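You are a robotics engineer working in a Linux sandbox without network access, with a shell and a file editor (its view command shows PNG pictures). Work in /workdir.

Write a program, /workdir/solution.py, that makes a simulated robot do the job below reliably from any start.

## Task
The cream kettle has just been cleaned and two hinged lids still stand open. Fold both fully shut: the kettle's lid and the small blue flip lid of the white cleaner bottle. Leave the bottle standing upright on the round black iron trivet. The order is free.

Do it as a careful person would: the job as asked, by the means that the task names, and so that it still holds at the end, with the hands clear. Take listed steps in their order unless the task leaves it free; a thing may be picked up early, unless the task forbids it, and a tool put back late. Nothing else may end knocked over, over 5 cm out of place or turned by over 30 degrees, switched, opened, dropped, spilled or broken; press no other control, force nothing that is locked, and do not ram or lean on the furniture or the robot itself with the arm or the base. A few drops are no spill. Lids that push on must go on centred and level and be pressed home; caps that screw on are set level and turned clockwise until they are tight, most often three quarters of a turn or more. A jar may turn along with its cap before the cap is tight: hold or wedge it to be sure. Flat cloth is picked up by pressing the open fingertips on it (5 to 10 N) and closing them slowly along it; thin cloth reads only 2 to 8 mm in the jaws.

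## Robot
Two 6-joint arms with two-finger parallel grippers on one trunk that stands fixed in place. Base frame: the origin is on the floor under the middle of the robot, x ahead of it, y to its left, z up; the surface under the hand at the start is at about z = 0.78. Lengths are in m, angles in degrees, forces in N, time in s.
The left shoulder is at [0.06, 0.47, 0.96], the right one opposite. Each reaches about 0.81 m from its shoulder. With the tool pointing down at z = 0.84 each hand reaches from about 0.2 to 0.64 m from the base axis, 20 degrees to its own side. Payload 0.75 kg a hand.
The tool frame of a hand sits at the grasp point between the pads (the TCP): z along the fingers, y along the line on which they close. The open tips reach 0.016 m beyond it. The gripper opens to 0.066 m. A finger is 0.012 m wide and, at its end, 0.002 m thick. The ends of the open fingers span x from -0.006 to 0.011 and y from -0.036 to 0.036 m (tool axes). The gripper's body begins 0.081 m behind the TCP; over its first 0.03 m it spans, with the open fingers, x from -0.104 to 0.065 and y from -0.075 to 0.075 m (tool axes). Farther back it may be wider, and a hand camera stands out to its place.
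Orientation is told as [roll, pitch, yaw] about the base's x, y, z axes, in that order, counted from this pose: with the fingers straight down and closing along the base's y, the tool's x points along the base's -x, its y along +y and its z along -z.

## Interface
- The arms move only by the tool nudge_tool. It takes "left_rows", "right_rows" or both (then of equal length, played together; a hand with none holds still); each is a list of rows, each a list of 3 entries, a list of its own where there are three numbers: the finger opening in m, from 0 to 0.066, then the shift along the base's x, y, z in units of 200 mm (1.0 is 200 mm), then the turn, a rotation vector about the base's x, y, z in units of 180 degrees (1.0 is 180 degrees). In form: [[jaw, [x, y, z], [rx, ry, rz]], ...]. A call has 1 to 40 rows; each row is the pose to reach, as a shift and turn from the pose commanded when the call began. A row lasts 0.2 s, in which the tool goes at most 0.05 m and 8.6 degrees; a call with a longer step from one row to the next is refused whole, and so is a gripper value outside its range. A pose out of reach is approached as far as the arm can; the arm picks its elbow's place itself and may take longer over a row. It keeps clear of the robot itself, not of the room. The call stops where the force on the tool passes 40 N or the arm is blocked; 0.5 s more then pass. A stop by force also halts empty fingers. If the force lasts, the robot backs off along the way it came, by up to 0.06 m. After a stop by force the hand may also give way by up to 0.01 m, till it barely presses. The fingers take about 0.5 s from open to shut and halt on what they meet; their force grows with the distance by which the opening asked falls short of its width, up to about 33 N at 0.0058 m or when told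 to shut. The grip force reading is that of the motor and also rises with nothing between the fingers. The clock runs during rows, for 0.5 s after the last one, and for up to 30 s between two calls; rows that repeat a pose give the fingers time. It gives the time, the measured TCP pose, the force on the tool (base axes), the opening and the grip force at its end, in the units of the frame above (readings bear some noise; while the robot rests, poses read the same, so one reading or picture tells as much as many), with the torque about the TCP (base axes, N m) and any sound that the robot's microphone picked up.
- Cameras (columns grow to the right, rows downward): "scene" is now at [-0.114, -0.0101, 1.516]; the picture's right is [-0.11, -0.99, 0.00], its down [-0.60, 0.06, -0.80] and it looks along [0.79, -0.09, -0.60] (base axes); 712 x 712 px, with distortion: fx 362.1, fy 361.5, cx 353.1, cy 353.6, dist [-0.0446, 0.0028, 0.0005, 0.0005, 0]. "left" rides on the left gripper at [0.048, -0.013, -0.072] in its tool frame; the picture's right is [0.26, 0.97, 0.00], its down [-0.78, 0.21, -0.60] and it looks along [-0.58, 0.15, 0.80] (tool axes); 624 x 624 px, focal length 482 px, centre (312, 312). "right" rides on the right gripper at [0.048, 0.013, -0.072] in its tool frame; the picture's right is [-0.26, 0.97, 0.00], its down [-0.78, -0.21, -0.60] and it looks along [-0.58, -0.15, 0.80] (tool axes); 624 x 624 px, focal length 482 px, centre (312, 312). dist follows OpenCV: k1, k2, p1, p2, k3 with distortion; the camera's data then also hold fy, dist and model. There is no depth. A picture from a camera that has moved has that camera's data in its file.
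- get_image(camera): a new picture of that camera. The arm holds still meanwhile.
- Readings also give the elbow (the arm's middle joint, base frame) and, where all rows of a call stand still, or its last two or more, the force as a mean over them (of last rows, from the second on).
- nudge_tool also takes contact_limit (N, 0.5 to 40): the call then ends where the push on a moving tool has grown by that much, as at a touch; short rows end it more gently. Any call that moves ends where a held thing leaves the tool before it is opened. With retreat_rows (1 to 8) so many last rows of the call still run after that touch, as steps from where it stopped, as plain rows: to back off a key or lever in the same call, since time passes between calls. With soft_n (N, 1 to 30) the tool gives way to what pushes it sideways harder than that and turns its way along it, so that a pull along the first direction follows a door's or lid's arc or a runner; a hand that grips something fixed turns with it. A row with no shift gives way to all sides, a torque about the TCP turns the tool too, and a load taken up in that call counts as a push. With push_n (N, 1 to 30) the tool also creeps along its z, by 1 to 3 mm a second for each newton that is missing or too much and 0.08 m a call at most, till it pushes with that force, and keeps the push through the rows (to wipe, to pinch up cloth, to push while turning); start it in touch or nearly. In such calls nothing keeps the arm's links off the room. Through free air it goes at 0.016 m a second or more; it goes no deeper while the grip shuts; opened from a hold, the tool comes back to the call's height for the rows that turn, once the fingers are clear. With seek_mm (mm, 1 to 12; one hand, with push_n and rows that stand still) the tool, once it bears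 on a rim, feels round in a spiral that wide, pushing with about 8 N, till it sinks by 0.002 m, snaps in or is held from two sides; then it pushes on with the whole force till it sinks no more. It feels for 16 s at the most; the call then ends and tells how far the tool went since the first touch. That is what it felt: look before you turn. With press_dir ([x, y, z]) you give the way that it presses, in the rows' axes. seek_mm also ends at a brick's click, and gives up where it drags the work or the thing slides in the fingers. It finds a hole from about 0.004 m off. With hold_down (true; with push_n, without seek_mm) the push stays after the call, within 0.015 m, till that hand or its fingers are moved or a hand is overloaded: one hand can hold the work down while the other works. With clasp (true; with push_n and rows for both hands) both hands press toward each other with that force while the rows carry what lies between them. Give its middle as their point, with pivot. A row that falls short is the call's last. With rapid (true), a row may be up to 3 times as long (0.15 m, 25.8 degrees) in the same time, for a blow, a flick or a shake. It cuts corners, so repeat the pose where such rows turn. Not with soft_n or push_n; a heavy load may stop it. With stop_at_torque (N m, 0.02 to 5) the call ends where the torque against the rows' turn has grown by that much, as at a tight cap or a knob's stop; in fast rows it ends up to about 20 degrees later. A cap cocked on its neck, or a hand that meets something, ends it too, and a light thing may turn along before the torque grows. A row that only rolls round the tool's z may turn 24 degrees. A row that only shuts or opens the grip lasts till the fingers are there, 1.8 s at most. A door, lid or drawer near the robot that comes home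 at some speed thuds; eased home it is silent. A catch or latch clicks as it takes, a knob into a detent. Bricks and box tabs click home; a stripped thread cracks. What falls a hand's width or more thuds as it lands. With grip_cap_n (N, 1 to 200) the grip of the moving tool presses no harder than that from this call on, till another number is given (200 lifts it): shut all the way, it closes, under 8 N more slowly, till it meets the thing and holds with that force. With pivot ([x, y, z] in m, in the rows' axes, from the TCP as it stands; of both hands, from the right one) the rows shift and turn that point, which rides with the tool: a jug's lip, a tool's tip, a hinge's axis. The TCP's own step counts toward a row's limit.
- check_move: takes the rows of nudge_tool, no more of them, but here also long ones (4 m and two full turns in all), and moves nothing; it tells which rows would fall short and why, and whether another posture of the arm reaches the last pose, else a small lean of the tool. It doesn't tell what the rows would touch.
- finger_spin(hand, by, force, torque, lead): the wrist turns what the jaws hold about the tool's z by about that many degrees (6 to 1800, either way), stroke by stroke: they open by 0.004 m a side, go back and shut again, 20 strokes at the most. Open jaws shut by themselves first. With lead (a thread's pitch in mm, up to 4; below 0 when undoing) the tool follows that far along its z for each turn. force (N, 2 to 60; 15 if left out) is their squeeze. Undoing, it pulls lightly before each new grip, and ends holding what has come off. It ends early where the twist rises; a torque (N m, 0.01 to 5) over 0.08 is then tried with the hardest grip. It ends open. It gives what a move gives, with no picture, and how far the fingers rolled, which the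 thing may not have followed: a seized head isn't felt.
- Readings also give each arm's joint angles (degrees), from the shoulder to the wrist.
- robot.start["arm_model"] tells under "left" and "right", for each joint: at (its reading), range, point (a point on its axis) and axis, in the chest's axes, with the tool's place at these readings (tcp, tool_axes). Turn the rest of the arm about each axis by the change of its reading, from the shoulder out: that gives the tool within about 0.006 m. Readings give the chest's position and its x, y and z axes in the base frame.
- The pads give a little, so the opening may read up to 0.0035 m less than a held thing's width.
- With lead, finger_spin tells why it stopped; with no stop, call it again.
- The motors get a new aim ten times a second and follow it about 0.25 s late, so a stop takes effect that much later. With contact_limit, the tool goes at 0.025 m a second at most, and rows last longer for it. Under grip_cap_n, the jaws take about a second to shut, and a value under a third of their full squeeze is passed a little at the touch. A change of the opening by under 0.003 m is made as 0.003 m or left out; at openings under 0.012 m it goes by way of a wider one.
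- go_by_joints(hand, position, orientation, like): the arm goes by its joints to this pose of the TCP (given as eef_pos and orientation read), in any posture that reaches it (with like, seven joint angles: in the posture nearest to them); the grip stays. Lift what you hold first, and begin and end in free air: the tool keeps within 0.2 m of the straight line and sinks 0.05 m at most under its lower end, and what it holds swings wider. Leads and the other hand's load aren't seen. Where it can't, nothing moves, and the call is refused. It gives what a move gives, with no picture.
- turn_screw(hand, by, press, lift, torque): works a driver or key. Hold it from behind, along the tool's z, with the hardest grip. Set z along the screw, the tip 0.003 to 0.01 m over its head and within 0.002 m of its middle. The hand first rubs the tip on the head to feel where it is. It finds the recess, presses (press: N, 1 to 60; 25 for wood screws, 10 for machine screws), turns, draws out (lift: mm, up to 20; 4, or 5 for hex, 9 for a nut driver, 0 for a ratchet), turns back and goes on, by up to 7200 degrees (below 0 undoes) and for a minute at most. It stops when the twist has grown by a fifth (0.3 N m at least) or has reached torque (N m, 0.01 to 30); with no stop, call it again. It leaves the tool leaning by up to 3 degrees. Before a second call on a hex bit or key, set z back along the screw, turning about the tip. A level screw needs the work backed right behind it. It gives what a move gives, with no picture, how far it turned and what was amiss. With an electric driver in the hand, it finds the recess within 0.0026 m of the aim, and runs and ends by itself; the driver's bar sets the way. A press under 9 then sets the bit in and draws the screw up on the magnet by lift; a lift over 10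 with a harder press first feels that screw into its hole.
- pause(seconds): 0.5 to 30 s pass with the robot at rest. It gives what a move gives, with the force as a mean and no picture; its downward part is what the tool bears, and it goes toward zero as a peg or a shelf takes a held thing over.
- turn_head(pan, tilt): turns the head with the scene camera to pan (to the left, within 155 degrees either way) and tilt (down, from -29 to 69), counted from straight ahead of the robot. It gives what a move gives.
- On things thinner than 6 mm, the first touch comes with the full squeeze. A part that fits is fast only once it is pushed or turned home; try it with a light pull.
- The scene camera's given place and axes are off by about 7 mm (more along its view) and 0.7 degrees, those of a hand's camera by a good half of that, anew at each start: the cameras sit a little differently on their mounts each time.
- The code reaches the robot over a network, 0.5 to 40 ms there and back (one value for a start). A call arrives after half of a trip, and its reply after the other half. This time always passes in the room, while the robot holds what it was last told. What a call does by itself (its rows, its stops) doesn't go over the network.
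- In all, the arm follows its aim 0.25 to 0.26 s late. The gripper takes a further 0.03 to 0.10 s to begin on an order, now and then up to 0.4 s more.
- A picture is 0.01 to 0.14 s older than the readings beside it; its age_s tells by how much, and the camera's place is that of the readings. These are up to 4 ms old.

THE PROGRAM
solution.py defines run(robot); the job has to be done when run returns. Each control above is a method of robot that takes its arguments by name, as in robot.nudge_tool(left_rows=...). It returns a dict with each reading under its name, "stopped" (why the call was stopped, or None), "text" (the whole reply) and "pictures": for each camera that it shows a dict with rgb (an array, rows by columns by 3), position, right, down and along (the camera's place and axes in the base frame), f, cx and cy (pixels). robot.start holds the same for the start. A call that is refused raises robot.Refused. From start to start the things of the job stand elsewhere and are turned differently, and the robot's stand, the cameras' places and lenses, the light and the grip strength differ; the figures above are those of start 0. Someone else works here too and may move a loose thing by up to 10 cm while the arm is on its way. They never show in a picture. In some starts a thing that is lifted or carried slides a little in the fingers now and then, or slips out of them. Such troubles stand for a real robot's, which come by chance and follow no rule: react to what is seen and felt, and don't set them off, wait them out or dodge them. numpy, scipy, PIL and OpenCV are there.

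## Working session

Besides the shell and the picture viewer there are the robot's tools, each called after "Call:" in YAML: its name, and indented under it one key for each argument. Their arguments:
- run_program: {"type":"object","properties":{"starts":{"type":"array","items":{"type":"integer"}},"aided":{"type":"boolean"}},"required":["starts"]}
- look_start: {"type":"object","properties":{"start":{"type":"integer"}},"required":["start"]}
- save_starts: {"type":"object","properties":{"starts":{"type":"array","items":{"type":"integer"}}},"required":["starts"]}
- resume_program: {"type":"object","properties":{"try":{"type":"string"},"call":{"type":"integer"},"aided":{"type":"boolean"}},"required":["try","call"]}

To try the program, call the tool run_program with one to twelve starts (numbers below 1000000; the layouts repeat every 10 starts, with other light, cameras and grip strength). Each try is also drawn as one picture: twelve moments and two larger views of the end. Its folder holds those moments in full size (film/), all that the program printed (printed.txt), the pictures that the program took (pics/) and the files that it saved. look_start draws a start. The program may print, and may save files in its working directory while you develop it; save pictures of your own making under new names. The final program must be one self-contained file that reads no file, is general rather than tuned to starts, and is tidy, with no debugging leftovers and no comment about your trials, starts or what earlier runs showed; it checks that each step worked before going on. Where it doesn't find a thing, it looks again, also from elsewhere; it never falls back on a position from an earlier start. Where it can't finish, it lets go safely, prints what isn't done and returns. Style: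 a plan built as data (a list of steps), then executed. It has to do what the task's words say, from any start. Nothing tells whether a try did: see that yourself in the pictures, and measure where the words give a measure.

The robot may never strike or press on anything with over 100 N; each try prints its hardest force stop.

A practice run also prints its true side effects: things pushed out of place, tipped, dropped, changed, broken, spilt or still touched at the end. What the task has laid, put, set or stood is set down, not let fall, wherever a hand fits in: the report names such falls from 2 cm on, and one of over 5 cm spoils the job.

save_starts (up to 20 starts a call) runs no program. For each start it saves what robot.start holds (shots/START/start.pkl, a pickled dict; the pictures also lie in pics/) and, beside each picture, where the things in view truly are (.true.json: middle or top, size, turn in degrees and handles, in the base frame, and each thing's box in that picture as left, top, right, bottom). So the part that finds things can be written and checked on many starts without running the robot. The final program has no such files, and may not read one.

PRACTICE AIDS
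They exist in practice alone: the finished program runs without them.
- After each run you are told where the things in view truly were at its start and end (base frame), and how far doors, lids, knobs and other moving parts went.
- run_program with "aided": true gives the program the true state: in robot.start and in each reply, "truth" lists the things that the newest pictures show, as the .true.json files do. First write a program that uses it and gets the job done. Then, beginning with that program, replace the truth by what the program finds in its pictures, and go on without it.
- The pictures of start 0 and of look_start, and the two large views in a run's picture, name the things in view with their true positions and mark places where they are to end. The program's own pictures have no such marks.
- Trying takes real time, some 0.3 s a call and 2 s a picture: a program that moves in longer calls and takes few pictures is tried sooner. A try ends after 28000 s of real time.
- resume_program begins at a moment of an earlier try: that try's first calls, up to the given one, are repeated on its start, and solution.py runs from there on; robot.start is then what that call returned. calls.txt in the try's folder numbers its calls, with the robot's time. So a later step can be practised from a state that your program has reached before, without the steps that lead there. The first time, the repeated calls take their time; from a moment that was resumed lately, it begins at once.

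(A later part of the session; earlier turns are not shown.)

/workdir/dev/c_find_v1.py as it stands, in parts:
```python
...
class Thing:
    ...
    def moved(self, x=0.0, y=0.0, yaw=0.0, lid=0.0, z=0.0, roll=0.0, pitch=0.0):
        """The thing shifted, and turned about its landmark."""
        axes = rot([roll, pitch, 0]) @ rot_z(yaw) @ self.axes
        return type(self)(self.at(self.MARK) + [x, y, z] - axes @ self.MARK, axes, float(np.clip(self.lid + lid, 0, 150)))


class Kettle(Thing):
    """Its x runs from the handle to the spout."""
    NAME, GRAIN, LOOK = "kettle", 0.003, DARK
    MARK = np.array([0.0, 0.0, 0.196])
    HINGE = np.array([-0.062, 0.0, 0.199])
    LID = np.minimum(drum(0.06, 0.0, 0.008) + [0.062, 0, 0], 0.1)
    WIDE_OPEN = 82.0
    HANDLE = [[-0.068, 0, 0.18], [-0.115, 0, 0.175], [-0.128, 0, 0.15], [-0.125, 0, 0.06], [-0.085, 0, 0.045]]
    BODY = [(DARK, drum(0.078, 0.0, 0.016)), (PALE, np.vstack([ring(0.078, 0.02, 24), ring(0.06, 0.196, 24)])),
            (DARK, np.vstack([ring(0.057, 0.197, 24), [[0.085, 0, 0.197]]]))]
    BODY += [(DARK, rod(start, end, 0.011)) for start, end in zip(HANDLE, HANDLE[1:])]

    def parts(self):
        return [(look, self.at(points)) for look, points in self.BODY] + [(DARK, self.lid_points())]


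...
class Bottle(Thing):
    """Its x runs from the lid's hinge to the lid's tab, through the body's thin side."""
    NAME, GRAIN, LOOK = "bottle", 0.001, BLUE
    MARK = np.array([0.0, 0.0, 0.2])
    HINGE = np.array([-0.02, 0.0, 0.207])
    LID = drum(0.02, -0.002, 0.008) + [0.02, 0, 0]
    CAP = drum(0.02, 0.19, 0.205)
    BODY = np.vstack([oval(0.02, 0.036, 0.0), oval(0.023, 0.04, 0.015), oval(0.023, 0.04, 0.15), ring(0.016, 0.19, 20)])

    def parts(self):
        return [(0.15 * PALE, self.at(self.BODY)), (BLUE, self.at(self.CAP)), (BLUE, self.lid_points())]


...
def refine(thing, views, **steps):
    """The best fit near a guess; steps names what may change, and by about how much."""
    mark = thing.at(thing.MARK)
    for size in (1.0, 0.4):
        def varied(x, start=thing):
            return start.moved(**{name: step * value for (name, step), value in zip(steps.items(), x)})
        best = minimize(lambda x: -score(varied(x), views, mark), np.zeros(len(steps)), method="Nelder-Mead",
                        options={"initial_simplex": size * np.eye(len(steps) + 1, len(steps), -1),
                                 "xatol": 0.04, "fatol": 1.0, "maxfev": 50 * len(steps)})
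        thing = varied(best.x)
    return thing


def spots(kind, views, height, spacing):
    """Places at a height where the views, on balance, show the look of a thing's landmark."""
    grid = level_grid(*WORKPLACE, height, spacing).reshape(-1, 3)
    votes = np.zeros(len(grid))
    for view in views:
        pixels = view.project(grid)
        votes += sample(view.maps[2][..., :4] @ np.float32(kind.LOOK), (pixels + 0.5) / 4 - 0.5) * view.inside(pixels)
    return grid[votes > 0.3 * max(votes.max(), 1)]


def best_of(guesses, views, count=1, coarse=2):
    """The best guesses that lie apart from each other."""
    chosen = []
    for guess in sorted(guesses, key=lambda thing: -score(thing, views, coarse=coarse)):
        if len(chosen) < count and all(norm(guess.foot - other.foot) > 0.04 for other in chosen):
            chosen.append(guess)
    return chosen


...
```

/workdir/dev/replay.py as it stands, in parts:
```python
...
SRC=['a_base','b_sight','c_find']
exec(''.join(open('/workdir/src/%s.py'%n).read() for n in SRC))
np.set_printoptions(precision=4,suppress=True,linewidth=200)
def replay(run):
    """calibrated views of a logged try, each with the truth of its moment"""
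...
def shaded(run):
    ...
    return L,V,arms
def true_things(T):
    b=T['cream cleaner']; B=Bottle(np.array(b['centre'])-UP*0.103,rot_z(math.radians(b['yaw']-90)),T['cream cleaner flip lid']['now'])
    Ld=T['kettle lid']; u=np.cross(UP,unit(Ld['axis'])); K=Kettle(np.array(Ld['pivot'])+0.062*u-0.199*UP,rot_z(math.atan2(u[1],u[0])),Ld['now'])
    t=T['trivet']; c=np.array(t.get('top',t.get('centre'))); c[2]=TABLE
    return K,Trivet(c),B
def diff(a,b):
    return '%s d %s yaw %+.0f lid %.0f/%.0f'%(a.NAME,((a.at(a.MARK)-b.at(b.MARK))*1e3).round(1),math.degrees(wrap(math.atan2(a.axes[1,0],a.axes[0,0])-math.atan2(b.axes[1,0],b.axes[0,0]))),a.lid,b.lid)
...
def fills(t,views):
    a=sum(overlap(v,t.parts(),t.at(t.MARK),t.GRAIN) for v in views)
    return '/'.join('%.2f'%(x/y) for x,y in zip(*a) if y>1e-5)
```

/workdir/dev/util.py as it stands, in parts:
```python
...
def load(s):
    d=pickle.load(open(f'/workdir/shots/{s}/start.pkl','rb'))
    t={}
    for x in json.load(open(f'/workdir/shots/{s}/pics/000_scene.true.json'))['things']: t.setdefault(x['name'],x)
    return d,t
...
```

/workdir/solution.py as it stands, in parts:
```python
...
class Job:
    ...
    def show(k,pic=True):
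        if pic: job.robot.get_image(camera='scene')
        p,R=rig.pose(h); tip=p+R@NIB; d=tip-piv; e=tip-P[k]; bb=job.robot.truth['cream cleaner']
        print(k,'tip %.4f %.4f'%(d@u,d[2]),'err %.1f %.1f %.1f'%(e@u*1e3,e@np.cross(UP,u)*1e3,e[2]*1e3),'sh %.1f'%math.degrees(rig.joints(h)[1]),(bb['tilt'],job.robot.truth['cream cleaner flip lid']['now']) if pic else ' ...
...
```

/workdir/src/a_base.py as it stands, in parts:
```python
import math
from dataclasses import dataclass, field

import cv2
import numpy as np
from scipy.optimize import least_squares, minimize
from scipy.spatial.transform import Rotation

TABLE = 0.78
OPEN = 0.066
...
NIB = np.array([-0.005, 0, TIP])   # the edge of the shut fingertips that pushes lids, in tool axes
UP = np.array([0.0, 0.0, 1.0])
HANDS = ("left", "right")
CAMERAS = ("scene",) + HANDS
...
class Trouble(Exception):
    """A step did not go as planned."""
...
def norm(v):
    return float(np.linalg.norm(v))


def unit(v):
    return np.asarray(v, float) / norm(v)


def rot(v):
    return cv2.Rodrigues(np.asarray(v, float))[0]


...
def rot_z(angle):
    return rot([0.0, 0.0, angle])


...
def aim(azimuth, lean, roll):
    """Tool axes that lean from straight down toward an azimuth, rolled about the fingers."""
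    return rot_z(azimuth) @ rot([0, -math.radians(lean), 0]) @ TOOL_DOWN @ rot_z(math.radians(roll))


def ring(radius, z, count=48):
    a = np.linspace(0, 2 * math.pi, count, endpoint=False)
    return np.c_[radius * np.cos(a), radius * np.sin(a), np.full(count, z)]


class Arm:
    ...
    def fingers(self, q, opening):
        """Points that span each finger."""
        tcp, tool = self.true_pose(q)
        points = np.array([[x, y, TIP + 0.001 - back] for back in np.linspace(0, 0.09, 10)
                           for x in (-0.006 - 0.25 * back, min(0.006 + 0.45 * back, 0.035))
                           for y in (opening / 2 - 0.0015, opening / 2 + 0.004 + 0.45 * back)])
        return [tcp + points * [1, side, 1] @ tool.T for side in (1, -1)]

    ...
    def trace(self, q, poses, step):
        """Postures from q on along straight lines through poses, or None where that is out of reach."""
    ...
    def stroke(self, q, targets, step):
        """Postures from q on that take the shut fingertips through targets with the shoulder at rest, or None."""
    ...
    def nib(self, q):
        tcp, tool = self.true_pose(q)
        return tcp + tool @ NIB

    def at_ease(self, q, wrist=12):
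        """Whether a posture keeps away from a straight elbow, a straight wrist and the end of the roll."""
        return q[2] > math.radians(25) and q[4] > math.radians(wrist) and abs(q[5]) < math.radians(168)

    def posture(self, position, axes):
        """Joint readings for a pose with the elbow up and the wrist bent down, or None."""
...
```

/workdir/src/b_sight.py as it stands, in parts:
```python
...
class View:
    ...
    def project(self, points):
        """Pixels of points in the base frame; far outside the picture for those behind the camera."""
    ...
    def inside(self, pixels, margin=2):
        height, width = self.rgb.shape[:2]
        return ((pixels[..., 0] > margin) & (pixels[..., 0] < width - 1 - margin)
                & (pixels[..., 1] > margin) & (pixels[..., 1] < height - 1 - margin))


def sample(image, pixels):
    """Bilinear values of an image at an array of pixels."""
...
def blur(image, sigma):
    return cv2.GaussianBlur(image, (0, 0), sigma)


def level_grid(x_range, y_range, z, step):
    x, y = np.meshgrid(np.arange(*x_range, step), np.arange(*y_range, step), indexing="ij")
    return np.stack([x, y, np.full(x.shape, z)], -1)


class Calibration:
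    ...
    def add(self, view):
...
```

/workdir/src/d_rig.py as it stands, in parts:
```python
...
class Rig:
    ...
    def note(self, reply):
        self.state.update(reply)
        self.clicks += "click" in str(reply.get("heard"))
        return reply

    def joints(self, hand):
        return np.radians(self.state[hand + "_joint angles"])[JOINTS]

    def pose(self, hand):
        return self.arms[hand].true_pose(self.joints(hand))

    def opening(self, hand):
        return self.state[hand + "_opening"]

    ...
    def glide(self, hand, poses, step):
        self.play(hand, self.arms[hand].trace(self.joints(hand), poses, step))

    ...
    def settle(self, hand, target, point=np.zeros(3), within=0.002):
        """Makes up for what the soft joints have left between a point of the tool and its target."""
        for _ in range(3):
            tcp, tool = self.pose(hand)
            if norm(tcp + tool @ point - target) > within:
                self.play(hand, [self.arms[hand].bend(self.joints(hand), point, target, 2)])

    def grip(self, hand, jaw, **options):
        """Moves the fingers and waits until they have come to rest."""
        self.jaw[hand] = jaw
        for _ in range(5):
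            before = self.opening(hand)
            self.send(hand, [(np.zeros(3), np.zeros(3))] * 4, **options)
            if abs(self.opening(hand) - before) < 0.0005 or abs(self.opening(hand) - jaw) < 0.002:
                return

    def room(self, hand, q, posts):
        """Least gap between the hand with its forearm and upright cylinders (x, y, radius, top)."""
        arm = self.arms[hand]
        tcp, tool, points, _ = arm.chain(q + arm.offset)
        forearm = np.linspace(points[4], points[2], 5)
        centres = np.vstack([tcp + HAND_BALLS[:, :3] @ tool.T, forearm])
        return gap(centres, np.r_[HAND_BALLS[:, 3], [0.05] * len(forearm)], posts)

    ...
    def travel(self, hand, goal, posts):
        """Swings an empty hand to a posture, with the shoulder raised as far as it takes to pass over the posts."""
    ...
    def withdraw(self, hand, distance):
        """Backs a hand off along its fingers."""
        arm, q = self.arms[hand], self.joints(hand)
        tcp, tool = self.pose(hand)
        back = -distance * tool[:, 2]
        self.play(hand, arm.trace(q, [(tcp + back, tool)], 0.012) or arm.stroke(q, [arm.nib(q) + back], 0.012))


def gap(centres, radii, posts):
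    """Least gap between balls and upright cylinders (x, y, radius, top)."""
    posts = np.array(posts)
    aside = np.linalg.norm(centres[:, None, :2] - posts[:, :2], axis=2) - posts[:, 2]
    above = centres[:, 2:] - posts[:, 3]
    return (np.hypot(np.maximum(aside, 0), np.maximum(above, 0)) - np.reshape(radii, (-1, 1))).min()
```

```bash
cd /workdir; cat > src/c_find.py <<'E'


# --------------------------------------------------------------------------
# The things, found by fitting their outlines to the pictures
# --------------------------------------------------------------------------

# What a part of a thing looks like. An edge is expected wherever the SHADE changes.
BLUE, PALE, DARK, SHADE = np.eye(4)
BACKGROUND = 0.5 * SHADE
WORKPLACE = (0.20, 0.68), (-0.55, 0.55)


def halved(image):
    height, width = image.shape[0] // 2, image.shape[1] // 2
    return image[:2 * height, :2 * width].reshape(height, 2, width, 2, -1).mean((1, 3))


def edges(image):
    """Which way an image's edges run, as cosine and sine of twice their angle, fading where they are faint."""
    dx, dy = (cv2.Sobel(blur(image, 0.6), cv2.CV_32F, *order, scale=1 / 8) for order in ((1, 0), (0, 1)))
    xx, yy, xy = ((a * b).mean(2) for a, b in ((dx, dx), (dy, dy), (dx, dy)))
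    return np.dstack([xx - yy, 2 * xy]) / (xx + yy + 0.01)[..., None]


def evidence(view, hidden, table_colours):
    """Gives a view maps, fine to coarse: blue, pale and dark beside the table, not hidden, and the edges."""
    free = np.ones(view.rgb.shape[:2], np.uint8)
    for points in hidden:
        outline = view.outline(points)
        if outline is not None:
            cv2.fillConvexPoly(free, np.int32(outline), 0)
    log = np.log(blur(view.rgb.astype(np.float32), 0.7) + 6)
    pixels = view.project(level_grid((0.28, 0.62), (-0.45, 0.45), TABLE, 0.01))
    pixels = pixels[view.inside(pixels) & (sample(free, pixels) > 0)]
    if len(pixels) > 300:
        table_colours.append(np.median(sample(log, pixels), axis=0))
    log -= np.median(table_colours or log.reshape(-1, 3), axis=0)
    light = log.mean(2)
    blue = np.tanh((log[..., 2] - log[..., 0] - 0.55) / 0.2)
    dark = np.tanh((-light - 0.45) / 0.5)
    pale = np.maximum(np.tanh((light - 0.1) / 0.35), 0.5 * blue)
    maps = np.dstack([blue, pale, dark, np.ones_like(blue)]) * free[..., None]
    view.maps = []
    for _ in range(5):
        view.maps.append(np.int8(100 * np.dstack([maps, edges(log) * maps[..., 3:]])))
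        maps, log = halved(maps), halved(log)


def turns(count):
    return [rot_z(2 * math.pi * k / count) for k in range(count)]


def drum(radius, bottom, top):
    return np.vstack([ring(radius, bottom), ring(radius, top)])


def oval(half_thick, half_wide, z):
    circle = ring(1.0, 0.0)
    return np.sign(circle) * np.abs(circle) ** 0.7 * [half_thick, half_wide, 0] + [0, 0, z]


def rod(start, end, radius):
    ball = radius * np.vstack([np.eye(3), -np.eye(3)])
    return np.vstack([ball + start, ball + end])


@dataclass
class Thing:
    """A thing's pose. Each kind gives its convex PARTS, a landmark (MARK, with its LOOK), the DETAIL at which it is
    viewed, the width of the BAND that an edge counts for, and the share of its edges that makes a fit SURE."""
    foot: np.ndarray
    axes: np.ndarray
    lid: float = 0.0

    def at(self, points):
        return self.foot + np.asarray(points) @ self.axes.T

    def mark(self):
        return self.at(self.MARK)

    def on_lid(self, angle, points):
        """Points of the lid, counted from its hinge, when the lid stands open by angle."""
        return self.at(self.HINGE + np.asarray(points) @ rot([0, -math.radians(angle), 0]).T)

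    def parts(self):
        parts = [(look, self.at(points)) for look, points in self.PARTS]
        return parts + [(self.LOOK, self.on_lid(self.lid, self.LID))] if self.LIDS[-1] else parts

    def tilt(self):
        return math.degrees(math.acos(min(self.axes[2, 2], 1.0)))

    def moved(self, x=0.0, y=0.0, z=0.0, roll=0.0, pitch=0.0, yaw=0.0, lid=0.0):
        """The thing shifted, and turned about its landmark."""
        axes = rot([roll, pitch, 0]) @ rot_z(yaw) @ self.axes
        return type(self)(self.mark() + [x, y, z] - axes @ self.MARK, axes, min(max(self.lid + lid, 0.0), 150.0))


class Kettle(Thing):
    """Its x runs from the handle to the spout."""
    NAME, LOOK, DETAIL, BAND, SURE = "kettle", DARK, 0.003, 0.1, 0.38
    SPINS, LIDS, FREE = 24, (0, 40, 80), dict(x=0.008, y=0.008, yaw=0.15, lid=10)
    MARK, HINGE = np.array([0.0, 0.0, 0.196]), np.array([-0.062, 0.0, 0.199])
    LID = np.minimum(drum(0.06, 0.0, 0.008) + [0.062, 0, 0], 0.1)
    HANDLE = [[-0.068, 0, 0.18], [-0.115, 0, 0.175], [-0.128, 0, 0.15], [-0.125, 0, 0.06], [-0.085, 0, 0.045]]
    PARTS = [(DARK, drum(0.078, 0.0, 0.016)), (PALE + SHADE, np.vstack([ring(0.078, 0.02), ring(0.06, 0.196)])),
             (DARK, np.vstack([ring(0.057, 0.197), [[0.085, 0, 0.197]]]))]
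    PARTS += [(DARK, rod(start, end, 0.011)) for start, end in zip(HANDLE, HANDLE[1:])]

    def posts(self):
        """Upright cylinders (x, y, top, radius) that enclose the thing."""
        posts = [[*self.at([0, 0, 0.228]), 0.08], [*self.at([-0.11, 0, 0.19]), 0.03]]
        return posts + [[*self.on_lid(self.lid, [0.12, y, 0]), 0.035] for y in (-0.03, 0.03)]


class Trivet(Thing):
    NAME, LOOK, DETAIL, BAND, SURE = "trivet", DARK, 0.003, 0.5, 0.24
    SPINS, LIDS, FREE = 1, (0,), dict(x=0.008, y=0.008)
    RADIUS, MARK = 0.09, np.array([0.0, 0.0, 0.018])
    PARTS = [(DARK + 0.2 * SHADE, drum(RADIUS, 0.008, 0.018)), (DARK, ring(0.081, 0.018))]

    def posts(self):
        return [[*self.mark(), self.RADIUS]]


class Bottle(Thing):
    """Its x runs from the lid's hinge to the lid's tab, through the body's thin side."""
    NAME, LOOK, DETAIL, BAND, SURE = "bottle", BLUE, 0.001, 0.025, 0.36
    SPINS, LIDS, FREE = 16, (0, 40, 80, 120), dict(x=0.004, y=0.004, yaw=0.2, lid=15)
    LOOSE = dict(FREE, z=0.004, roll=0.05, pitch=0.05)
    MARK, HINGE = np.array([0.0, 0.0, 0.2]), np.array([-0.02, 0.0, 0.207])
    LID = drum(0.02, -0.002, 0.008) + [0.02, 0, 0]
    BODY = np.vstack([oval(0.02, 0.036, 0.0), oval(0.023, 0.04, 0.015), oval(0.023, 0.04, 0.15), ring(0.016, 0.19)])
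    PARTS = [(0.15 * PALE + 0.8 * SHADE, BODY), (BLUE, drum(0.02, 0.19, 0.205))]

    def posts(self):
        posts = [[*self.at([0, 0, z])[:2], self.at([0, 0, z])[2] + 0.025, 0.042] for z in (0.03, 0.09, 0.15)]
        return posts + [[*self.mark() + 0.016 * UP, 0.022], [*self.on_lid(self.lid, [0.025, 0, 0]) + 0.015 * UP, 0.022]]


def overlap(view, parts, mark, detail):
    """How much of the parts' blue, pale and dark areas and of their edges a view bears out, and how much it shows."""
    scale = view.f / max(norm(mark - view.position), 0.04)
    level = int(np.clip(round(math.log2(scale * detail)), 0, len(view.maps) - 1))
    maps, shrink = view.maps[level], 2 ** level
    parts = sorted(parts, key=lambda part: -norm(part[1].mean(0) - view.position))
    drawn = [(look, (outline + 0.5) / shrink - 0.5) for look, points in parts
             if (outline := view.outline(points)) is not None]
    corners = np.vstack([outline for _, outline in drawn] or [[-9, -9]])
    left, top = np.maximum(np.floor(corners.min(0)) - 2, 0).astype(int)
    right, bottom = np.maximum(np.ceil(corners.max(0)) + 3, 0).astype(int)
    window = maps[top:bottom, left:right]
    if not window.size:
        return np.zeros((2, 4))
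    canvas = np.full(window.shape[:2] + (4,), 255 * BACKGROUND, np.uint8)
    for look, outline in drawn:
        cv2.fillConvexPoly(canvas, np.int32((outline - [left, top]) * 16), (255 * look).tolist(), cv2.LINE_AA, 4)
    dx, dy = (d.ravel() / np.float32(8) for d in cv2.spatialGradient(np.ascontiguousarray(canvas[..., 3])))
    edge = np.hypot(dx, dy) + 1e-6
    expected = np.vstack([canvas.reshape(-1, 4).T[:3], edge, (dx * dx - dy * dy) / edge, 2 * dx * dy / edge])
    sums = expected @ window.reshape(-1, 6).astype(np.float32) / (255 * 100)
    pixel = shrink / scale
    return np.array([[*sums.diagonal()[:3], sums[4, 4] + sums[5, 5]], sums[:4, 3]]) * pixel ** np.array([2, 2, 2, 1])


def score(thing, views, coarse=1, mark=None):
    parts, mark = thing.parts(), thing.mark() if mark is None else mark
    return sum(overlap(view, parts, mark, coarse * thing.DETAIL)[0] for view in views) @ [1, 1, 1, thing.BAND]


def sure(thing, views):
    """Whether the views show enough of a thing's edges, and bear them out."""
    found, shown = sum(overlap(view, thing.parts(), thing.mark(), thing.DETAIL)[:, 3] for view in views)
    return shown > 0.05 and found > thing.SURE * shown


def refine(thing, views, steps):
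    """The best fit near a guess; steps names what may change, and by about how much."""
    mark = thing.mark()
    for size, coarse in ((1.0, 2), (0.4, 1)):
        def varied(x, start=thing):
            return start.moved(**{name: step * value for (name, step), value in zip(steps.items(), x)})
        best = minimize(lambda x: -score(varied(x), views, coarse, mark), np.zeros(len(steps)), method="Nelder-Mead",
                        options={"initial_simplex": size * np.eye(len(steps) + 1, len(steps), -1),
                                 "xatol": 0.04, "fatol": 1.0, "maxfev": 60 * len(steps)})
        thing = varied(best.x)
    return thing


def best_of(guesses, views, count=1, coarse=1):
    """The best guesses that lie apart from each other."""
    chosen = []
    for guess in sorted(guesses, key=lambda thing: -score(thing, views, coarse)):
        if len(chosen) < count and all(norm(guess.foot - other.foot) > 0.03 for other in chosen):
            chosen.append(guess)
    return chosen


def follow(thing, views, steps=None, spins=1):
    """A thing fitted anew near its last pose, with its lid at any angle."""
    guesses = [type(thing)(thing.foot, thing.axes @ turn, lid) for turn in turns(spins) for lid in thing.LIDS]
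    return refine(best_of(guesses + [thing], views, coarse=2)[0], views, steps or thing.FREE)


def spots(kind, views, height):
    """Places at a height where the views, on balance, show the look of a thing's landmark."""
    grid = level_grid(*WORKPLACE, height, 6 * kind.DETAIL).reshape(-1, 3)
    votes = np.zeros(len(grid))
    for view in views:
        pixels = view.project(grid)
        votes += sample(view.maps[1][..., :3] @ np.float32(kind.LOOK[:3]), pixels / 2) * view.inside(pixels)
    return [grid[index] for index in np.argsort(-votes)[:400] if votes[index] > 0.2 * max(votes.max(), 1)]


def search(kind, views, stances=None, steps=None):
    """The best fits of a thing anywhere in the workplace, over stances: (height of its landmark, its axes)."""
    guesses = [kind(spot - axes @ kind.MARK, axes) for height, options in stances or [(TABLE + kind.MARK[2], turns(1))]
               for spot in spots(kind, views, height) for axes in options]
    near = [refine(guess, views, dict(x=0.008, y=0.008)) for guess in best_of(guesses, views, 4, coarse=3)]
    return [follow(guess, views, steps, kind.SPINS) for guess in best_of(near, views, 2, coarse=2)]
E
python - <<'E'
s=open('/workdir/src/a_base.py').read()
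s=s.replace("def ring(radius, z, count=48):\n    a = np.linspace(0, 2 * math.pi, count, endpoint=False)\n    return np.c_[radius * np.cos(a), radius * np.sin(a), np.full(count, z)]","def ring(radius, z):\n    a = np.linspace(0, 2 * math.pi, 24, endpoint=False)\n    return np.c_[radius * np.cos(a), radius * np.sin(a), np.full(len(a), z)]")
open('/workdir/src/a_base.py','w').write(s)
r=open('/workdir/dev/replay.py').read()
r=r.replace("t.GRAIN","t.DETAIL").replace("Trivet(c)","Trivet(c,np.eye(3))")
open('/workdir/dev/replay.py','w').write(r)
E
cd dev; cat > t18.py <<'E'
exec(open('replay.py').read())
import time
FS=[lambda v:best_of(search(Kettle,v),v),lambda v:best_of(search(Trivet,v),v),lambda v:best_of(search(Bottle,v,[(TABLE+.2,turns(6)[:3])]),v)]
for run in sys.argv[1:]:
    L,V,arms=shaded(run); S=V[:10]; tr=true_things(S[-1].truth); out=[]
    ts=[];ref=[]
    for f in FS: t0=time.time();ref.append(f(S)[0]); ts.append('%.1fs'%(time.time()-t0))
    print(run,'ALL',' | '.join(diff(r,t)+' '+fills(r,S) for r,t in zip(ref,tr)),*ts)
    for sub in ([9],[9,1,5],[9,2],[9,7]):
        W=[V[i] for i in sub]; o=[]
        for f,t in zip(FS,ref):
            r=f(W)
            if not r or norm(r[0].foot-t.foot)>0.003 or abs(r[0].lid-t.lid)>8 or not sure(r[0],W): o.append(diff(r[0],t)+' '+fills(r[0],W) if r else 'none')
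        if o: print('   ',sub,' | '.join(o))
E
(python t18.py 006_start2 006_start4 006_start5 > /tmp/a.txt & python t18.py 006_start6 006_start7 006_start8 > /tmp/b.txt; wait); cat /tmp/a.txt /tmp/b.txt
```

```text
006_start2 ALL kettle d [4.8 1.1 0. ] yaw -1 lid 78/82 0.45/0.61/0.61 | trivet d [2.7 2.2 0. ] yaw +0 lid 0/0 0.71/0.41 | bottle d [ 4.5 -1.   0. ] yaw -2 lid 119/120 0.76/0.80/0.59 4.6s 1.1s 2.9s
006_start4 ALL kettle d [ 4.1 -4.5  0. ] yaw -1 lid 78/82 0.42/0.64/0.59 | trivet d [ 1.5 -1.6  0. ] yaw +0 lid 0/0 0.76/0.37 | bottle d [ 1.4 -2.5  0. ] yaw +1 lid 119/120 0.75/0.68/0.57 3.4s 1.0s 1.9s
006_start5 ALL kettle d [-9.8  5.3  0. ] yaw +0 lid 79/82 0.67/0.62/0.59 | trivet d [-9.6  6.8  0. ] yaw +0 lid 0/0 0.83/0.39 | bottle d [-7.5  5.8  0. ] yaw -2 lid 117/120 0.53/0.60/0.55 3.9s 1.1s 1.6s
    [9] bottle d [ 209.4 -182.1    0. ] yaw +166 lid 99/117 0.70/0.27/0.22
    [9, 1, 5] trivet d [1.4 5.7 0. ] yaw +0 lid 0/0 0.88/0.34
006_start6 ALL kettle d [-1.6  2.1  0. ] yaw -1 lid 77/82 0.31/0.67/0.59 | trivet d [-2.5  4.8  0. ] yaw +0 lid 0/0 0.73/0.36 | bottle d [-1.9  2.6  0. ] yaw -0 lid 118/120 0.74/0.62/0.58 4.8s 1.3s 2.2s
    [9] kettle d [104.  434.6   0. ] yaw -88 lid 80/77 0.73/0.29/0.21 | bottle d [ 2.4 -0.7  0. ] yaw +1 lid 127/118 0.57/0.49/0.61
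006_start7 ALL kettle d [-1.6  6.4  0. ] yaw +0 lid 80/82 0.11/0.64/0.57 | trivet d [-1.3 -0.8  0. ] yaw +0 lid 0/0 0.78/0.33 | bottle d [3.  4.2 0. ] yaw +1 lid 120/120 0.75/0.48/0.55 4.9s 1.2s 2.1s
    [9] kettle d [100.4 440.2   0. ] yaw +125 lid 2/80 0.78/0.33/0.32 | trivet d [-0.4  9.3  0. ] yaw +0 lid 0/0 0.82/0.40
    [9, 1, 5] trivet d [0.2 8.6 0. ] yaw +0 lid 0/0 0.63/0.37
    [9, 2] trivet d [0.1 9.1 0. ] yaw +0 lid 0/0 0.71/0.36
    [9, 7] trivet d [ 1.2 10.   0. ] yaw +0 lid 0/0 0.88/0.38
006_start8 ALL kettle d [ 0.8 -4.1  0. ] yaw -1 lid 81/82 0.64/0.66/0.58 | trivet d [-3.  -2.9  0. ] yaw +0 lid 0/0 0.82/0.40 | bottle d [-3.8 -3.8  0. ] yaw -1 lid 119/120 0.64/0.68/0.56 3.5s 1.1s 1.3s
```

```bash
cd /workdir; python - <<'E'
s=open('src/d_rig.py').read()
s=s.replace("(x, y, radius, top)","(x, y, top, radius)")
s=s.replace("axis=2) - posts[:, 2]\n    above = centres[:, 2:] - posts[:, 3]","axis=2) - posts[:, 3]\n    above = centres[:, 2:] - posts[:, 2]")
s=s.replace('''    def grip(self, hand, jaw, **options):''','''    def holds(self, hand):
        return self.jaw[hand] == 0 and self.opening(hand) > 0.015

    def grip(self, hand, jaw, **options):''')
open('src/d_rig.py','w').write(s)
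E
cat > src/e_job.py <<'E'


# --------------------------------------------------------------------------
# What is known of the scene, and how it is kept up to date
# --------------------------------------------------------------------------

# Places from which the left hand looks (TCP, lean, roll); the right hand's are their mirror images.
LOOKOUT = ((0.20, 0.33, 1.24), 12, 15)
SURVEYS = [((0, 48), [((0.44, 0.17, 1.20), 45, -160), ((0.36, 0.12, 1.21), 65, -160), ((0.30, 0.20, 1.18), 10, -30)]),
           ((-12, 55), [((0.30, 0.42, 1.22), 0, 0), ((0.46, 0.36, 1.20), 30, -150), ((0.22, 0.16, 1.22), 0, 40)])]
UNKNOWN = [[0.6, 0.0, TABLE + 0.33, 0.4]]       # what the hands keep clear of until the things are found
SURROUNDINGS = [[0.6, 0.0, TABLE, 1.0]] + [[0.85, y, TABLE + 0.22, 0.23] for y in np.arange(-0.6, 0.61, 0.15)]
STANDING = [(TABLE + floor + Bottle.MARK[2], turns(6)[:3]) for floor in (0.0, Trivet.MARK[2])]
LYING = [(TABLE + 0.025, [turn @ rot([0, math.pi / 2, 0]) for turn in turns(16)])]


class Scene:
    def __init__(self, robot):
        self.rig = Rig(robot)
        self.things = {Kettle: None, Trivet: None, Bottle: None}
        self.latched = set()         # the things whose lids were heard to click home

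    def __getitem__(self, kind):
        return self.things[kind]

    def posts(self, but=None):
        others = [thing for kind, thing in self.things.items() if kind is not but]
        return SURROUNDINGS + [post for thing in others for post in (thing.posts() if thing else UNKNOWN)]

    def floor(self, point):
        """The height of what lies under a point."""
        trivet = self[Trivet]
        return trivet.mark()[2] if trivet and norm((point - trivet.foot)[:2]) < trivet.RADIUS else TABLE

    def go(self, hand, place, lean, roll):
        arm = self.rig.arms[hand]
        place = np.array(place) * [1, arm.side, 1]
        self.rig.travel(hand, arm.posture(place, aim(arm.azimuth(place), lean, roll * arm.side)), self.posts())

    def stand_back(self):
        for hand in HANDS:
            self.go(hand, *LOOKOUT)

    def rested(self, bottle, views):
        """A freely fitted bottle, stood exactly on its floor where it is all but upright."""
        if bottle.tilt() > 4:
            return bottle
        foot = np.r_[bottle.mark()[:2], self.floor(bottle.foot)]
        return refine(Bottle(foot, levelling(bottle.axes) @ bottle.axes, bottle.lid), views, Bottle.FREE)

    def candidates(self, kind, views):
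        """Fits of a thing: near where it was, then anywhere."""
        steps = Bottle.LOOSE if kind is Bottle else None
        if self[kind]:
            yield [follow(self[kind], views, steps)]
        for stances in (STANDING, LYING) if kind is Bottle else (None,):
            yield search(kind, views, stances, steps)

    def find(self, kind, views):
        """Updates a thing from the views, or forgets it where they do not show it for sure."""
        for fits in self.candidates(kind, views):
            for fit in best_of([fit for fit in fits if sure(fit, views)], views):
                self.things[kind] = self.rested(fit, views) if kind is Bottle else fit
                return
        self.things[kind] = None

    def survey(self):
        """Looks at the table from many sides, which also calibrates the cameras and the arms."""
        self.stand_back()
        for (pan, tilt), stations in SURVEYS:
            self.rig.note(self.rig.robot.turn_head(pan=pan, tilt=tilt))
            views = [self.rig.look(camera) for camera in CAMERAS]
            for hand in HANDS:
                for station in stations:
                    self.go(hand, *station)
                    views.append(self.rig.look(hand))
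                self.go(hand, *LOOKOUT)
            for kind in self.things:
                self.find(kind, views)
            if all(self.things.values()):
                return
        raise Trouble("cannot find the " + " and the ".join(kind.NAME for kind in self.things if not self[kind]))

    def review(self):
        """Takes the hands away and looks how things stand."""
        self.stand_back()
        views = [self.rig.look(camera) for camera in CAMERAS]
        for kind in self.things:
            self.find(kind, views)
        if not all(self.things.values()):
            self.survey()

    def close_look(self, kind, hand, steps=None):
        """Fits a thing anew from the hand that is near it; returns how far it is from where it was believed to be."""
        views = [self.rig.look(hand), self.rig.look("scene")]
        believed = self[kind]
        fit = refine(believed, views, steps or kind.FREE)
        if not sure(fit, views):
            raise Trouble("the %s is not seen where it was" % kind.NAME)
        self.things[kind] = fit
        return norm(fit.mark() - believed.mark())


def levelling(axes):
    """The least turn that makes the z of these axes point up."""
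    across = np.cross(axes[:, 2], UP)
    return rot(across * math.atan2(norm(across), axes[2, 2]) / max(norm(across), 1e-9))


def nearest_hands(scene, point):
    return sorted(HANDS, key=lambda hand: norm(scene.rig.arms[hand].shoulder - point))


# --------------------------------------------------------------------------
# Folding a lid shut with the closed fingertips
# --------------------------------------------------------------------------

def kettle_sweep(kettle, slope):
    """Where the fingertips go: down behind the lid, then along the arc of its knob."""
    behind = kettle.on_lid(kettle.lid, [0.07, 0, 0.05 + 0.01 * math.tan(slope)])
    return [behind + 0.06 * UP, behind] + [kettle.on_lid(a, [0.072, 0, 0.028]) for a in np.linspace(kettle.lid, 6, 7)]


def flip_sweep(bottle, slope):
    """Where the fingertips go: up under the lid's edge, over the top of its arc and down onto the cap.

    Rising, the finger's flank lifts the edge steeply, so that the push runs into the table and tips nothing."""
    flank = UP + bottle.axes[:, 0] * math.tan(max(slope, 0))
    points = [bottle.on_lid(a, [0.04, 0, 0.008]) - (0.009 + 0.00042 * (a - 90)) * flank if a >= 90 else
              bottle.on_lid(a, [np.interp(a, [0, 45], [0.026, 0.031]), 0, np.interp(a, [0, 12], [0.004, 0.008])])
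              for a in np.linspace(bottle.lid + 22, 0, 13)]
    return [np.r_[points[0][:2], bottle.mark()[2] + 0.072]] + points


def pushing_axes(ahead, best_slope):
    """Tool axes whose fingers push with their edge toward ahead, and that edge's slope; the handiest first."""
    options = []
    for lean, azimuth in [(0, 0)] + [(lean, 30 * k) for lean in (10, 20, 30, 40, 50) for k in range(12)]:
        z = aim(math.radians(azimuth), lean, 0)[:, 2]
        slope = math.radians(13) - math.atan2(z @ ahead, -z[2])
        aside = math.asin(z @ np.cross(UP, ahead))
        for twist in (0, 15, -15):
            toward = rot_z(math.radians(twist)) @ ahead
            x = -unit(toward - z * (toward @ z))
            cost = abs(math.degrees(slope) - best_slope) + 0.3 * abs(math.degrees(aside)) + 0.4 * abs(twist)
            options.append((cost, np.c_[x, np.cross(z, x), z], slope))
    return [option[1:] for option in sorted(options, key=lambda option: option[0])]


def plan_sweep(scene, thing, sweep, best_slope):
    """A hand, its posture over the start of the sweep, its axes and their slope."""
    rig, posts = scene.rig, scene.posts(but=type(thing))
    for wrist in (40, 20):
        for hand in nearest_hands(scene, thing.mark()):
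            arm = rig.arms[hand]
            for axes, slope in pushing_axes(thing.axes[:, 0], best_slope):
                entry, start, *rest = sweep(thing, slope)
                q = arm.posture(entry - axes @ NIB, axes)
                down = q is not None and arm.trace(q, [(start - axes @ NIB, axes)], 0.05)
                over = down and arm.stroke(down[-1], rest, 0.05)
                if over and all(arm.at_ease(p, wrist) and rig.room(hand, p, posts) > 0.005 for p in [q] + down + over):
                    return hand, q, axes, slope
    raise Trouble("no hand reaches the %s's lid" % thing.NAME)


def shut_lid(scene, kind, sweep, best_slope, pace):
    rig = scene.rig
    for _ in range(3):
        hand, q, axes, slope = plan_sweep(scene, scene[kind], sweep, best_slope)
        rig.travel(hand, q, scene.posts())
        if scene.close_look(kind, hand) < 0.008:
            break
    _, start, *rest = sweep(scene[kind], slope)
    rig.grip(hand, 0.0)
    rig.glide(hand, [(start - axes @ NIB, axes)], 0.012)
    rig.settle(hand, start, NIB)
    scene.latched.discard(kind)
    clicks = rig.clicks
    rig.stroke(hand, rest, pace)
    for _ in range(2):
        if rig.clicks == clicks:
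            rig.stroke(hand, [rig.arms[hand].nib(rig.joints(hand)) - 0.004 * UP], pace)
    if rig.clicks > clicks:
        scene.latched.add(kind)
    rig.stroke(hand, [rest[-1] + 0.07 * UP], 0.01)
    scene.things[kind].lid = 0.0


def lid_is_shut(scene, kind):
    return scene[kind].lid < (20 if kind in scene.latched else 5)


# --------------------------------------------------------------------------
# Carrying the bottle by its cap
# --------------------------------------------------------------------------

HOLD = np.array([0.0, 0.0, 0.195])       # where the TCP goes on the bottle
HOVER = 0.02                             # how far its foot is carried above the trivet
BACK_OFF = 0.085


def place_on_trivet(scene):
    """The trivet's middle, or a little off it where the kettle's handle comes near."""
    middle, handle = scene[Trivet].mark(), scene[Kettle].at([-0.135, 0, Trivet.MARK[2]])
    return middle + unit(middle - handle) * np.clip(0.085 - norm(middle - handle), 0, 0.025)


def plan_carry(scene, place):
    """A hand, its posture before the cap, its axes there and how far they turn about the vertical on the way."""
    rig, bottle, posts = scene.rig, scene[Bottle], scene.posts(but=Bottle)
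    take, put = bottle.at(HOLD), place + HOLD
    height = [0, 0, scene[Trivet].mark()[2] + HOVER + HOLD[2]]
    for hand in nearest_hands(scene, take):
        arm = rig.arms[hand]
        for swerve in np.radians([0, 25, -25, 50, -50]):
            for lean in (50, 40, 60, 30, 68):
                first, last = aim(arm.azimuth(take) + swerve, lean, 0), aim(arm.azimuth(put), lean, 0)
                q = arm.posture(take - BACK_OFF * first[:, 2], first)
                poses = [(take, first), (take * [1, 1, 0] + height, first), (put * [1, 1, 0] + height, last),
                         (put - 0.01 * UP, last), (put - BACK_OFF * last[:, 2], last)]
                path = q is not None and arm.trace(q, poses, 0.03)
                if path and all(arm.at_ease(p) and rig.room(hand, p, posts) > 0.01 for p in [q] + path):
                    return hand, q, first, last
    raise Trouble("no hand can carry the bottle to its place")


def take_bottle(scene, hand, axes):
    rig = scene.rig
    rig.glide(hand, [(scene[Bottle].at(HOLD) - 0.03 * axes[:, 2], axes)], 0.012)
    if scene.close_look(Bottle, hand) > 0.012:
        raise Trouble("the bottle has moved")
    rig.glide(hand, [(scene[Bottle].at(HOLD), axes)], 0.008)
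    rig.settle(hand, scene[Bottle].at(HOLD))
    rig.grip(hand, 0.0, grip_cap_n=8)
    rig.grip(hand, 0.0, grip_cap_n=200)
    if not rig.holds(hand):
        raise Trouble("the fingers missed the cap")


def move_held(scene, hand, foot, turn, pace):
    """Takes the held bottle, upright, to a place and looks how it then sits in the fingers."""
    rig, bottle = scene.rig, scene[Bottle]
    tcp, tool = rig.pose(hand)
    turn = turn @ levelling(bottle.axes)
    rig.glide(hand, [(foot + turn @ (tcp - bottle.foot), turn @ tool)], pace)
    if not rig.holds(hand):
        raise Trouble("the bottle slipped out of the fingers")
    now, axes = rig.pose(hand)
    turn = axes @ tool.T
    scene.things[Bottle] = Bottle(now + turn @ (bottle.foot - tcp), turn @ bottle.axes, bottle.lid)
    scene.close_look(Bottle, hand, dict(x=0.004, y=0.004, z=0.004, roll=0.05, pitch=0.05, yaw=0.1))


def set_down(scene, hand):
    """Lowers the held bottle until it stands, and lets go."""
    rig, bottle = scene.rig, scene[Bottle]
    drop = bottle.foot[2] - scene.floor(bottle.foot)
    for _ in range(15):
        tcp, tool = rig.pose(hand)
        rig.glide(hand, [(tcp - max(drop, 0.004) * UP, tool)], 0.003)
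        if drop <= 0 and tcp[2] - rig.pose(hand)[0][2] < 0.0015:
            break
        drop = 0.0
    rig.grip(hand, 0.046)
    rig.grip(hand, OPEN)


def put_on_trivet(scene):
    rig = scene.rig
    for _ in range(3):
        hand, q, first, last = plan_carry(scene, place_on_trivet(scene))
        rig.travel(hand, q, scene.posts())
        if scene.close_look(Bottle, hand) < 0.008:
            break
    take_bottle(scene, hand, first)
    above = place_on_trivet(scene) + HOVER * UP
    for _ in range(3):
        move_held(scene, hand, np.r_[scene[Bottle].foot[:2], above[2]], np.eye(3), 0.005)
        if scene[Bottle].foot[2] > above[2] - 0.008:
            break
    move_held(scene, hand, above, last @ first.T, 0.012)
    for _ in range(2):
        if scene[Bottle].tilt() > 3 or norm((scene[Bottle].foot - above)[:2]) > 0.012:
            move_held(scene, hand, above - 0.008 * UP, np.eye(3), 0.005)
    set_down(scene, hand)
    rig.withdraw(hand, BACK_OFF)


def is_on_trivet(scene):
    return scene[Bottle].tilt() < 4 and norm((scene[Bottle].foot - scene[Trivet].foot)[:2]) < 0.04


# --------------------------------------------------------------------------
# The plan
# --------------------------------------------------------------------------

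@dataclass(frozen=True)
class Step:
    goal: str
    act: Callable
    done: Callable
    tries: int


PLAN = [
    Step("the kettle's lid is shut",
         act=partial(shut_lid, kind=Kettle, sweep=kettle_sweep, best_slope=20, pace=0.006),
         done=partial(lid_is_shut, kind=Kettle), tries=3),
    Step("the bottle's flip lid is shut",
         act=partial(shut_lid, kind=Bottle, sweep=flip_sweep, best_slope=0, pace=0.003),
         done=partial(lid_is_shut, kind=Bottle), tries=4),
    Step("the bottle stands on the trivet", act=put_on_trivet, done=is_on_trivet, tries=5),
]


def let_go(scene):
    """Sets down what a hand holds, and backs the hands out from among the things."""
    for hand in HANDS:
        if scene.rig.holds(hand):
            with suppress(Trouble):
                set_down(scene, hand)
        if scene.rig.pose(hand)[0][2] < TABLE + 0.34:
            with suppress(Trouble):
                scene.rig.withdraw(hand, BACK_OFF)


def execute(scene, plan):
    """Works on the first step that is not done and has tries left, and checks by looking, until none remains."""
    tried = Counter()
    scene.survey()
    while step := next((step for step in plan if not step.done(scene) and tried[step] < step.tries), None):
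        tried[step] += 1
        try:
            step.act(scene)
        except Trouble as trouble:
            print("Working so that %s: %s." % (step.goal, trouble))
            let_go(scene)
        scene.review()


def run(robot):
    scene = Scene(robot)
    try:
        execute(scene, PLAN)
    except Trouble as trouble:
        print("Cannot go on: %s." % trouble)
        let_go(scene)
    for step in PLAN:
        done = all(scene.things.values()) and step.done(scene)
        print("%s: %s." % ("Done" if done else "NOT done", step.goal))
E
python - <<'E'
s=open('/workdir/src/a_base.py').read()
s=s.replace("import math\nfrom dataclasses import dataclass, field\n","import math\nfrom collections import Counter\nfrom collections.abc import Callable\nfrom contextlib import suppress\nfrom dataclasses import dataclass\nfrom functools import partial\n").replace("from scipy.optimize import least_squares, minimize","from scipy.optimize import minimize")
open('/workdir/src/a_base.py','w').write(s)
E
cat > dev/spy.py <<'E'


# ---- development instrumentation ----
import pickle, time
np.set_printoptions(precision=4,suppress=True,linewidth=200)
class Spy:
    def __init__(s,robot):
        s._r=robot; s.start=robot.start; s.Refused=robot.Refused; s.truth={}; s.log=[('start',{},robot.start)]; s._t(robot.start)
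    def _t(s,r):
        for t in reversed(r.get('truth') or []): s.truth[t['name']]=t
    def __getattr__(s,n):
        f=getattr(s._r,n)
        def g(**kw):
            r=f(**kw); s._t(r); s.log.append((n,kw,r))
            extra=[l for l in r['text'].split('\n') if not l.startswith(('time','left','right','chest','head','taken'))]
            if extra: say(' | '.join(extra)[:200])
            return r
        return g
SPY=None; LINES=[]
def say(*a):
    LINES.append('[%d] '%(len(SPY.log)-1)+' '.join(str(x) for x in a))
def tell(t,kind):
    if t is None: return kind.NAME+' NONE'
    o='%s %s yaw %.0f tilt %.1f lid %.0f'%(kind.NAME,t.foot,math.degrees(math.atan2(t.axes[1,0],t.axes[0,0])),t.tilt(),t.lid)
    T=SPY.truth
    if kind is Bottle and 'cream cleaner' in T:
        b=T['cream cleaner']; o+=' | centre err %s true yaw %s tilt %s lid %s'%(((t.at([0,0,.103])-b['centre'])*1e3).round(),b.get('yaw',0)-90,b['tilt'],T.get('cream cleaner flip lid',{}).get('now'))
    if kind is Kettle and 'kettle lid' in T: o+=' | true lid %s'%T['kettle lid']['now']
    return o
def ratio(t,views):
    if t is None: return ''
    a=sum(overlap(v,t.parts(),t.mark(),t.DETAIL)[:,3] for v in views); return 'edges %.2f of %.2f'%(a[0]/max(a[1],1e-9),a[1])
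_find=Scene.find
def find(s,kind,views):
    old=s[kind]; t0=time.process_time(); _find(s,kind,views); new=s[kind]
    if kind is Bottle or old is None or new is None or norm(old.foot-new.foot)>0.004 or abs(old.lid-new.lid)>5: say('find',len(views),tell(new,kind),ratio(new,views),'%.1fs'%(time.process_time()-t0))
Scene.find=find
_cl=Scene.close_look
def close_look(s,kind,hand,steps=None):
    try: d=_cl(s,kind,hand,steps)
    except Trouble: say('close look FAILED',tell(s[kind],kind)); raise
    say('close %.1fmm'%(d*1e3),tell(s[kind],kind),ratio(s[kind],s.rig.calibration.views[-2:]),'jaw %.4f'%s.rig.opening(hand)); return d
Scene.close_look=close_look
def logged(name,show):
    f=globals()[name]
    def g(*a,**k):
        r=f(*a,**k); say(name,show(r,*a)); return r
    globals()[name]=g
logged('plan_sweep',lambda r,*a:'%s %s slope %.0f'%(r[0],np.degrees(r[1]).round(),math.degrees(r[3])))
logged('plan_carry',lambda r,*a:'%s %s lean %.0f'%(r[0],np.degrees(r[1]).round(),math.degrees(math.acos(-r[2][2,2]))))
_run=run
def run(robot):
    global SPY
    SPY=Spy(robot); LINES.clear()
    try: _run(SPY)
    finally:
        pickle.dump(SPY.log,open('log.pkl','wb')); open('notes.txt','w').write('\n'.join(LINES)+'\n')
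E
cat > build.sh <<'E'
#!/bin/sh
cd /workdir; cat src/a_base.py src/b_sight.py src/c_find.py src/d_rig.py src/e_job.py "$@" > solution.py; python -c "import solution"; rm -rf __pycache__
E
chmod +x build.sh; ./build.sh dev/spy.py; wc solution.py
```

```text
 1188  6609 55298 solution.py
```

```bash
cd /workdir/dev; cat > t20.py <<'E'
import sys,time
exec(''.join(open('/workdir/src/%s.py'%n).read() for n in 'a_base b_sight c_find d_rig e_job'.split()))
from util import load
np.set_printoptions(precision=3,suppress=True,linewidth=200)
exec(open('replay.py').read().split('def true_things')[1].split('def diff')[0].join(['def true_things','']).replace('np.eye(3))','np.eye(3))'))
class R: pass
rng=np.random.default_rng(int(sys.argv[1]))
for s in range(10):
    d,t=load(s); r=R(); r.start=d; sc=Scene(r)
    try: K,T,B=true_things(t)
    except KeyError as e: print(s,'missing',e); continue
    sc.things={Kettle:K,Trivet:T,Bottle:B}
    t0=time.time()
    try: h,q,a,sl=plan_sweep(sc,K,kettle_sweep,20); o='kettle %s %s slope %.0f'%(h,np.degrees(q).round(),math.degrees(sl))
    except Trouble as e: o=str(e)
    print(s,K.foot[:2],T.foot[:2],B.foot[:2],o,'%.1fs'%(time.time()-t0)); K.lid=0
    for k in range(6):
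        b=B
        while k:
            a=rng.uniform(0,6.3); b=B.moved(x=0.1*math.cos(a),y=0.1*math.sin(a),yaw=rng.uniform(0,6.3))
            if norm(b.foot-T.foot)>0.135: break
        sc.things[Bottle]=b; t0=time.time()
        try: h,q,a,sl=plan_sweep(sc,b,flip_sweep,0); o='flip %s w%.0f slope %.0f'%(h,np.degrees(q[4]),math.degrees(sl))
        except Trouble as e: o=str(e)
        t1=time.time()
        try: h,q,f,l=plan_carry(sc,place_on_trivet(sc)); o+=' | carry %s lean %.0f q %s'%(h,math.degrees(math.acos(-f[2,2])),np.degrees(q).round())
        except Trouble as e: o+=' | '+str(e)
        if k==0 or 'no hand' in o or abs(sl)>0.15 or time.time()-t0>2: print('     ',b.foot[:2],'%.0f'%math.degrees(math.atan2(b.axes[1,0],b.axes[0,0])),o,'%.1fs %.1fs'%(t1-t0,time.time()-t1))
E
python t20.py 0
```

```text
0 [0.47 0.23] [0.47 0.02] [ 0.482 -0.224] kettle left [ 42.  28.  38.  -4.  94. 130.] slope 23 0.1s
      [ 0.482 -0.224] -123 flip right w104 slope 14 | carry right lean 40 q [ 30.  -9. 113.  -0.  36.  -0.] 0.8s 0.0s
      [ 0.579 -0.198] -117 no hand reaches the bottle's lid | carry right lean 50 q [ 28.   5. 104.  -0.  21.  -0.] 11.5s 0.0s
      [ 0.522 -0.316] -154 flip right w85 slope 31 | carry right lean 40 q [ 19.  -9. 113.  -0.  36.  -0.] 2.1s 0.0s
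1 [0.47 0.18] [ 0.47 -0.03] [ 0.319 -0.227] kettle left [ 48.  27.  43.  -9.  81. 133.] slope 29 0.6s
      [ 0.319 -0.227] 4 flip right w84 slope 3 | carry right lean 40 q [ 43. -35. 134.   0.  41.  -0.] 0.0s 0.0s
2 [0.47 0.13] [ 0.456 -0.131] [ 0.482 -0.297] kettle left [ 61.  36.  38. -43.  80. 149.] slope 13 1.0s
      [ 0.482 -0.297] 62 flip right w85 slope 3 | carry right lean 40 q [ 22. -15. 119.   0.  36.  -0.] 0.0s 0.0s
      [ 0.58  -0.279] 107 no hand reaches the bottle's lid | carry right lean 50 q [ 20.  -1. 111.   0.  20.  -0.] 10.5s 0.0s
3 [0.47 0.23] [0.47 0.02] [ 0.455 -0.191] kettle left [ 42.  28.  38.  -4.  94. 130.] slope 23 0.1s
      [ 0.455 -0.191] -35 flip right w96 slope 3 | carry right lean 40 q [ 35.  -9. 113.   0.  36.  -0.] 0.0s 0.0s
      [ 0.521 -0.116] -135 no hand reaches the bottle's lid | carry right lean 50 q [ 38.   4. 105.   0.  21.  -0.] 10.9s 0.0s
4 [0.52 0.18] [ 0.52 -0.03] [ 0.366 -0.204] kettle left [ 54.  30.  47. -40.  72. 145.] slope 13 1.0s
      [ 0.366 -0.204] -147 flip right w117 slope 3 | carry right lean 40 q [ 41. -25. 127.   0.  38.  -0.] 0.1s 0.0s
5 [0.47 0.23] [0.47 0.02] [ 0.475 -0.137] kettle left [ 42.  28.  38.  -4.  94. 130.] slope 23 0.1s
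      [ 0.475 -0.137] 113 flip right w113 slope 3 | carry right lean 50 q [ 39.  -5. 116.   0.  19.  -0.] 0.0s 0.0s
      [ 0.499 -0.234] -161 flip right w92 slope 28 | carry right lean 40 q [ 28.  -7. 110.   0.  36.  -0.] 1.8s 0.0s
6 [0.47 0.13] [ 0.47 -0.08] [ 0.354 -0.26 ] kettle left [ 61.  36.  38. -43.  80. 149.] slope 13 1.0s
      [ 0.354 -0.26 ] -1 flip right w83 slope 3 | carry right lean 40 q [ 36. -34. 133.   0.  41.  -0.] 0.0s 0.0s
7 [0.47 0.13] [ 0.47 -0.08] [ 0.441 -0.268] kettle left [ 61.  36.  38. -43.  80. 149.] slope 13 1.0s
      [ 0.441 -0.268] -8 flip right w82 slope 3 | carry right lean 40 q [ 28. -19. 123.  -0.  37.  -0.] 0.0s 0.0s
8 [0.52 0.23] [0.52 0.02] [ 0.5  -0.16] kettle left [ 39.  27.  42.  -5.  81. 125.] slope 29 0.6s
      [ 0.5  -0.16] -16 flip right w101 slope 3 | carry right lean 50 q [ 35.  -4. 114.  -0.  20.  -0.] 0.0s 0.0s
      [ 0.599 -0.17 ] -30 flip right w66 slope -3 | no hand can carry the bottle to its place 0.2s 0.6s
9 [0.47 0.23] [0.47 0.02] [ 0.445 -0.173] kettle left [ 42.  28.  38.  -4.  94. 130.] slope 23 0.1s
      [ 0.445 -0.173] 10 flip right w86 slope 3 | carry right lean 40 q [ 38.  -9. 113.  -0.  36.  -0.] 0.0s 0.0s
      [ 0.542 -0.148] -86 flip right w72 slope 9 | carry right lean 50 q [ 34.   4. 105.  -0.  21.  -0.] 0.8s 0.0s
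      [ 0.451 -0.273] -165 flip right w109 slope 13 | carry right lean 40 q [ 27. -18. 122.  -0.  36.  -0.] 0.6s 0.0s
```

```bash
cd /workdir; sed -i 's/\[\[0.85, y, TABLE + 0.22, 0.23\] for y/[[0.89, y, TABLE + 0.2, 0.23] for y/' src/e_job.py; ./build.sh dev/spy.py
```

```text
(no output)
```

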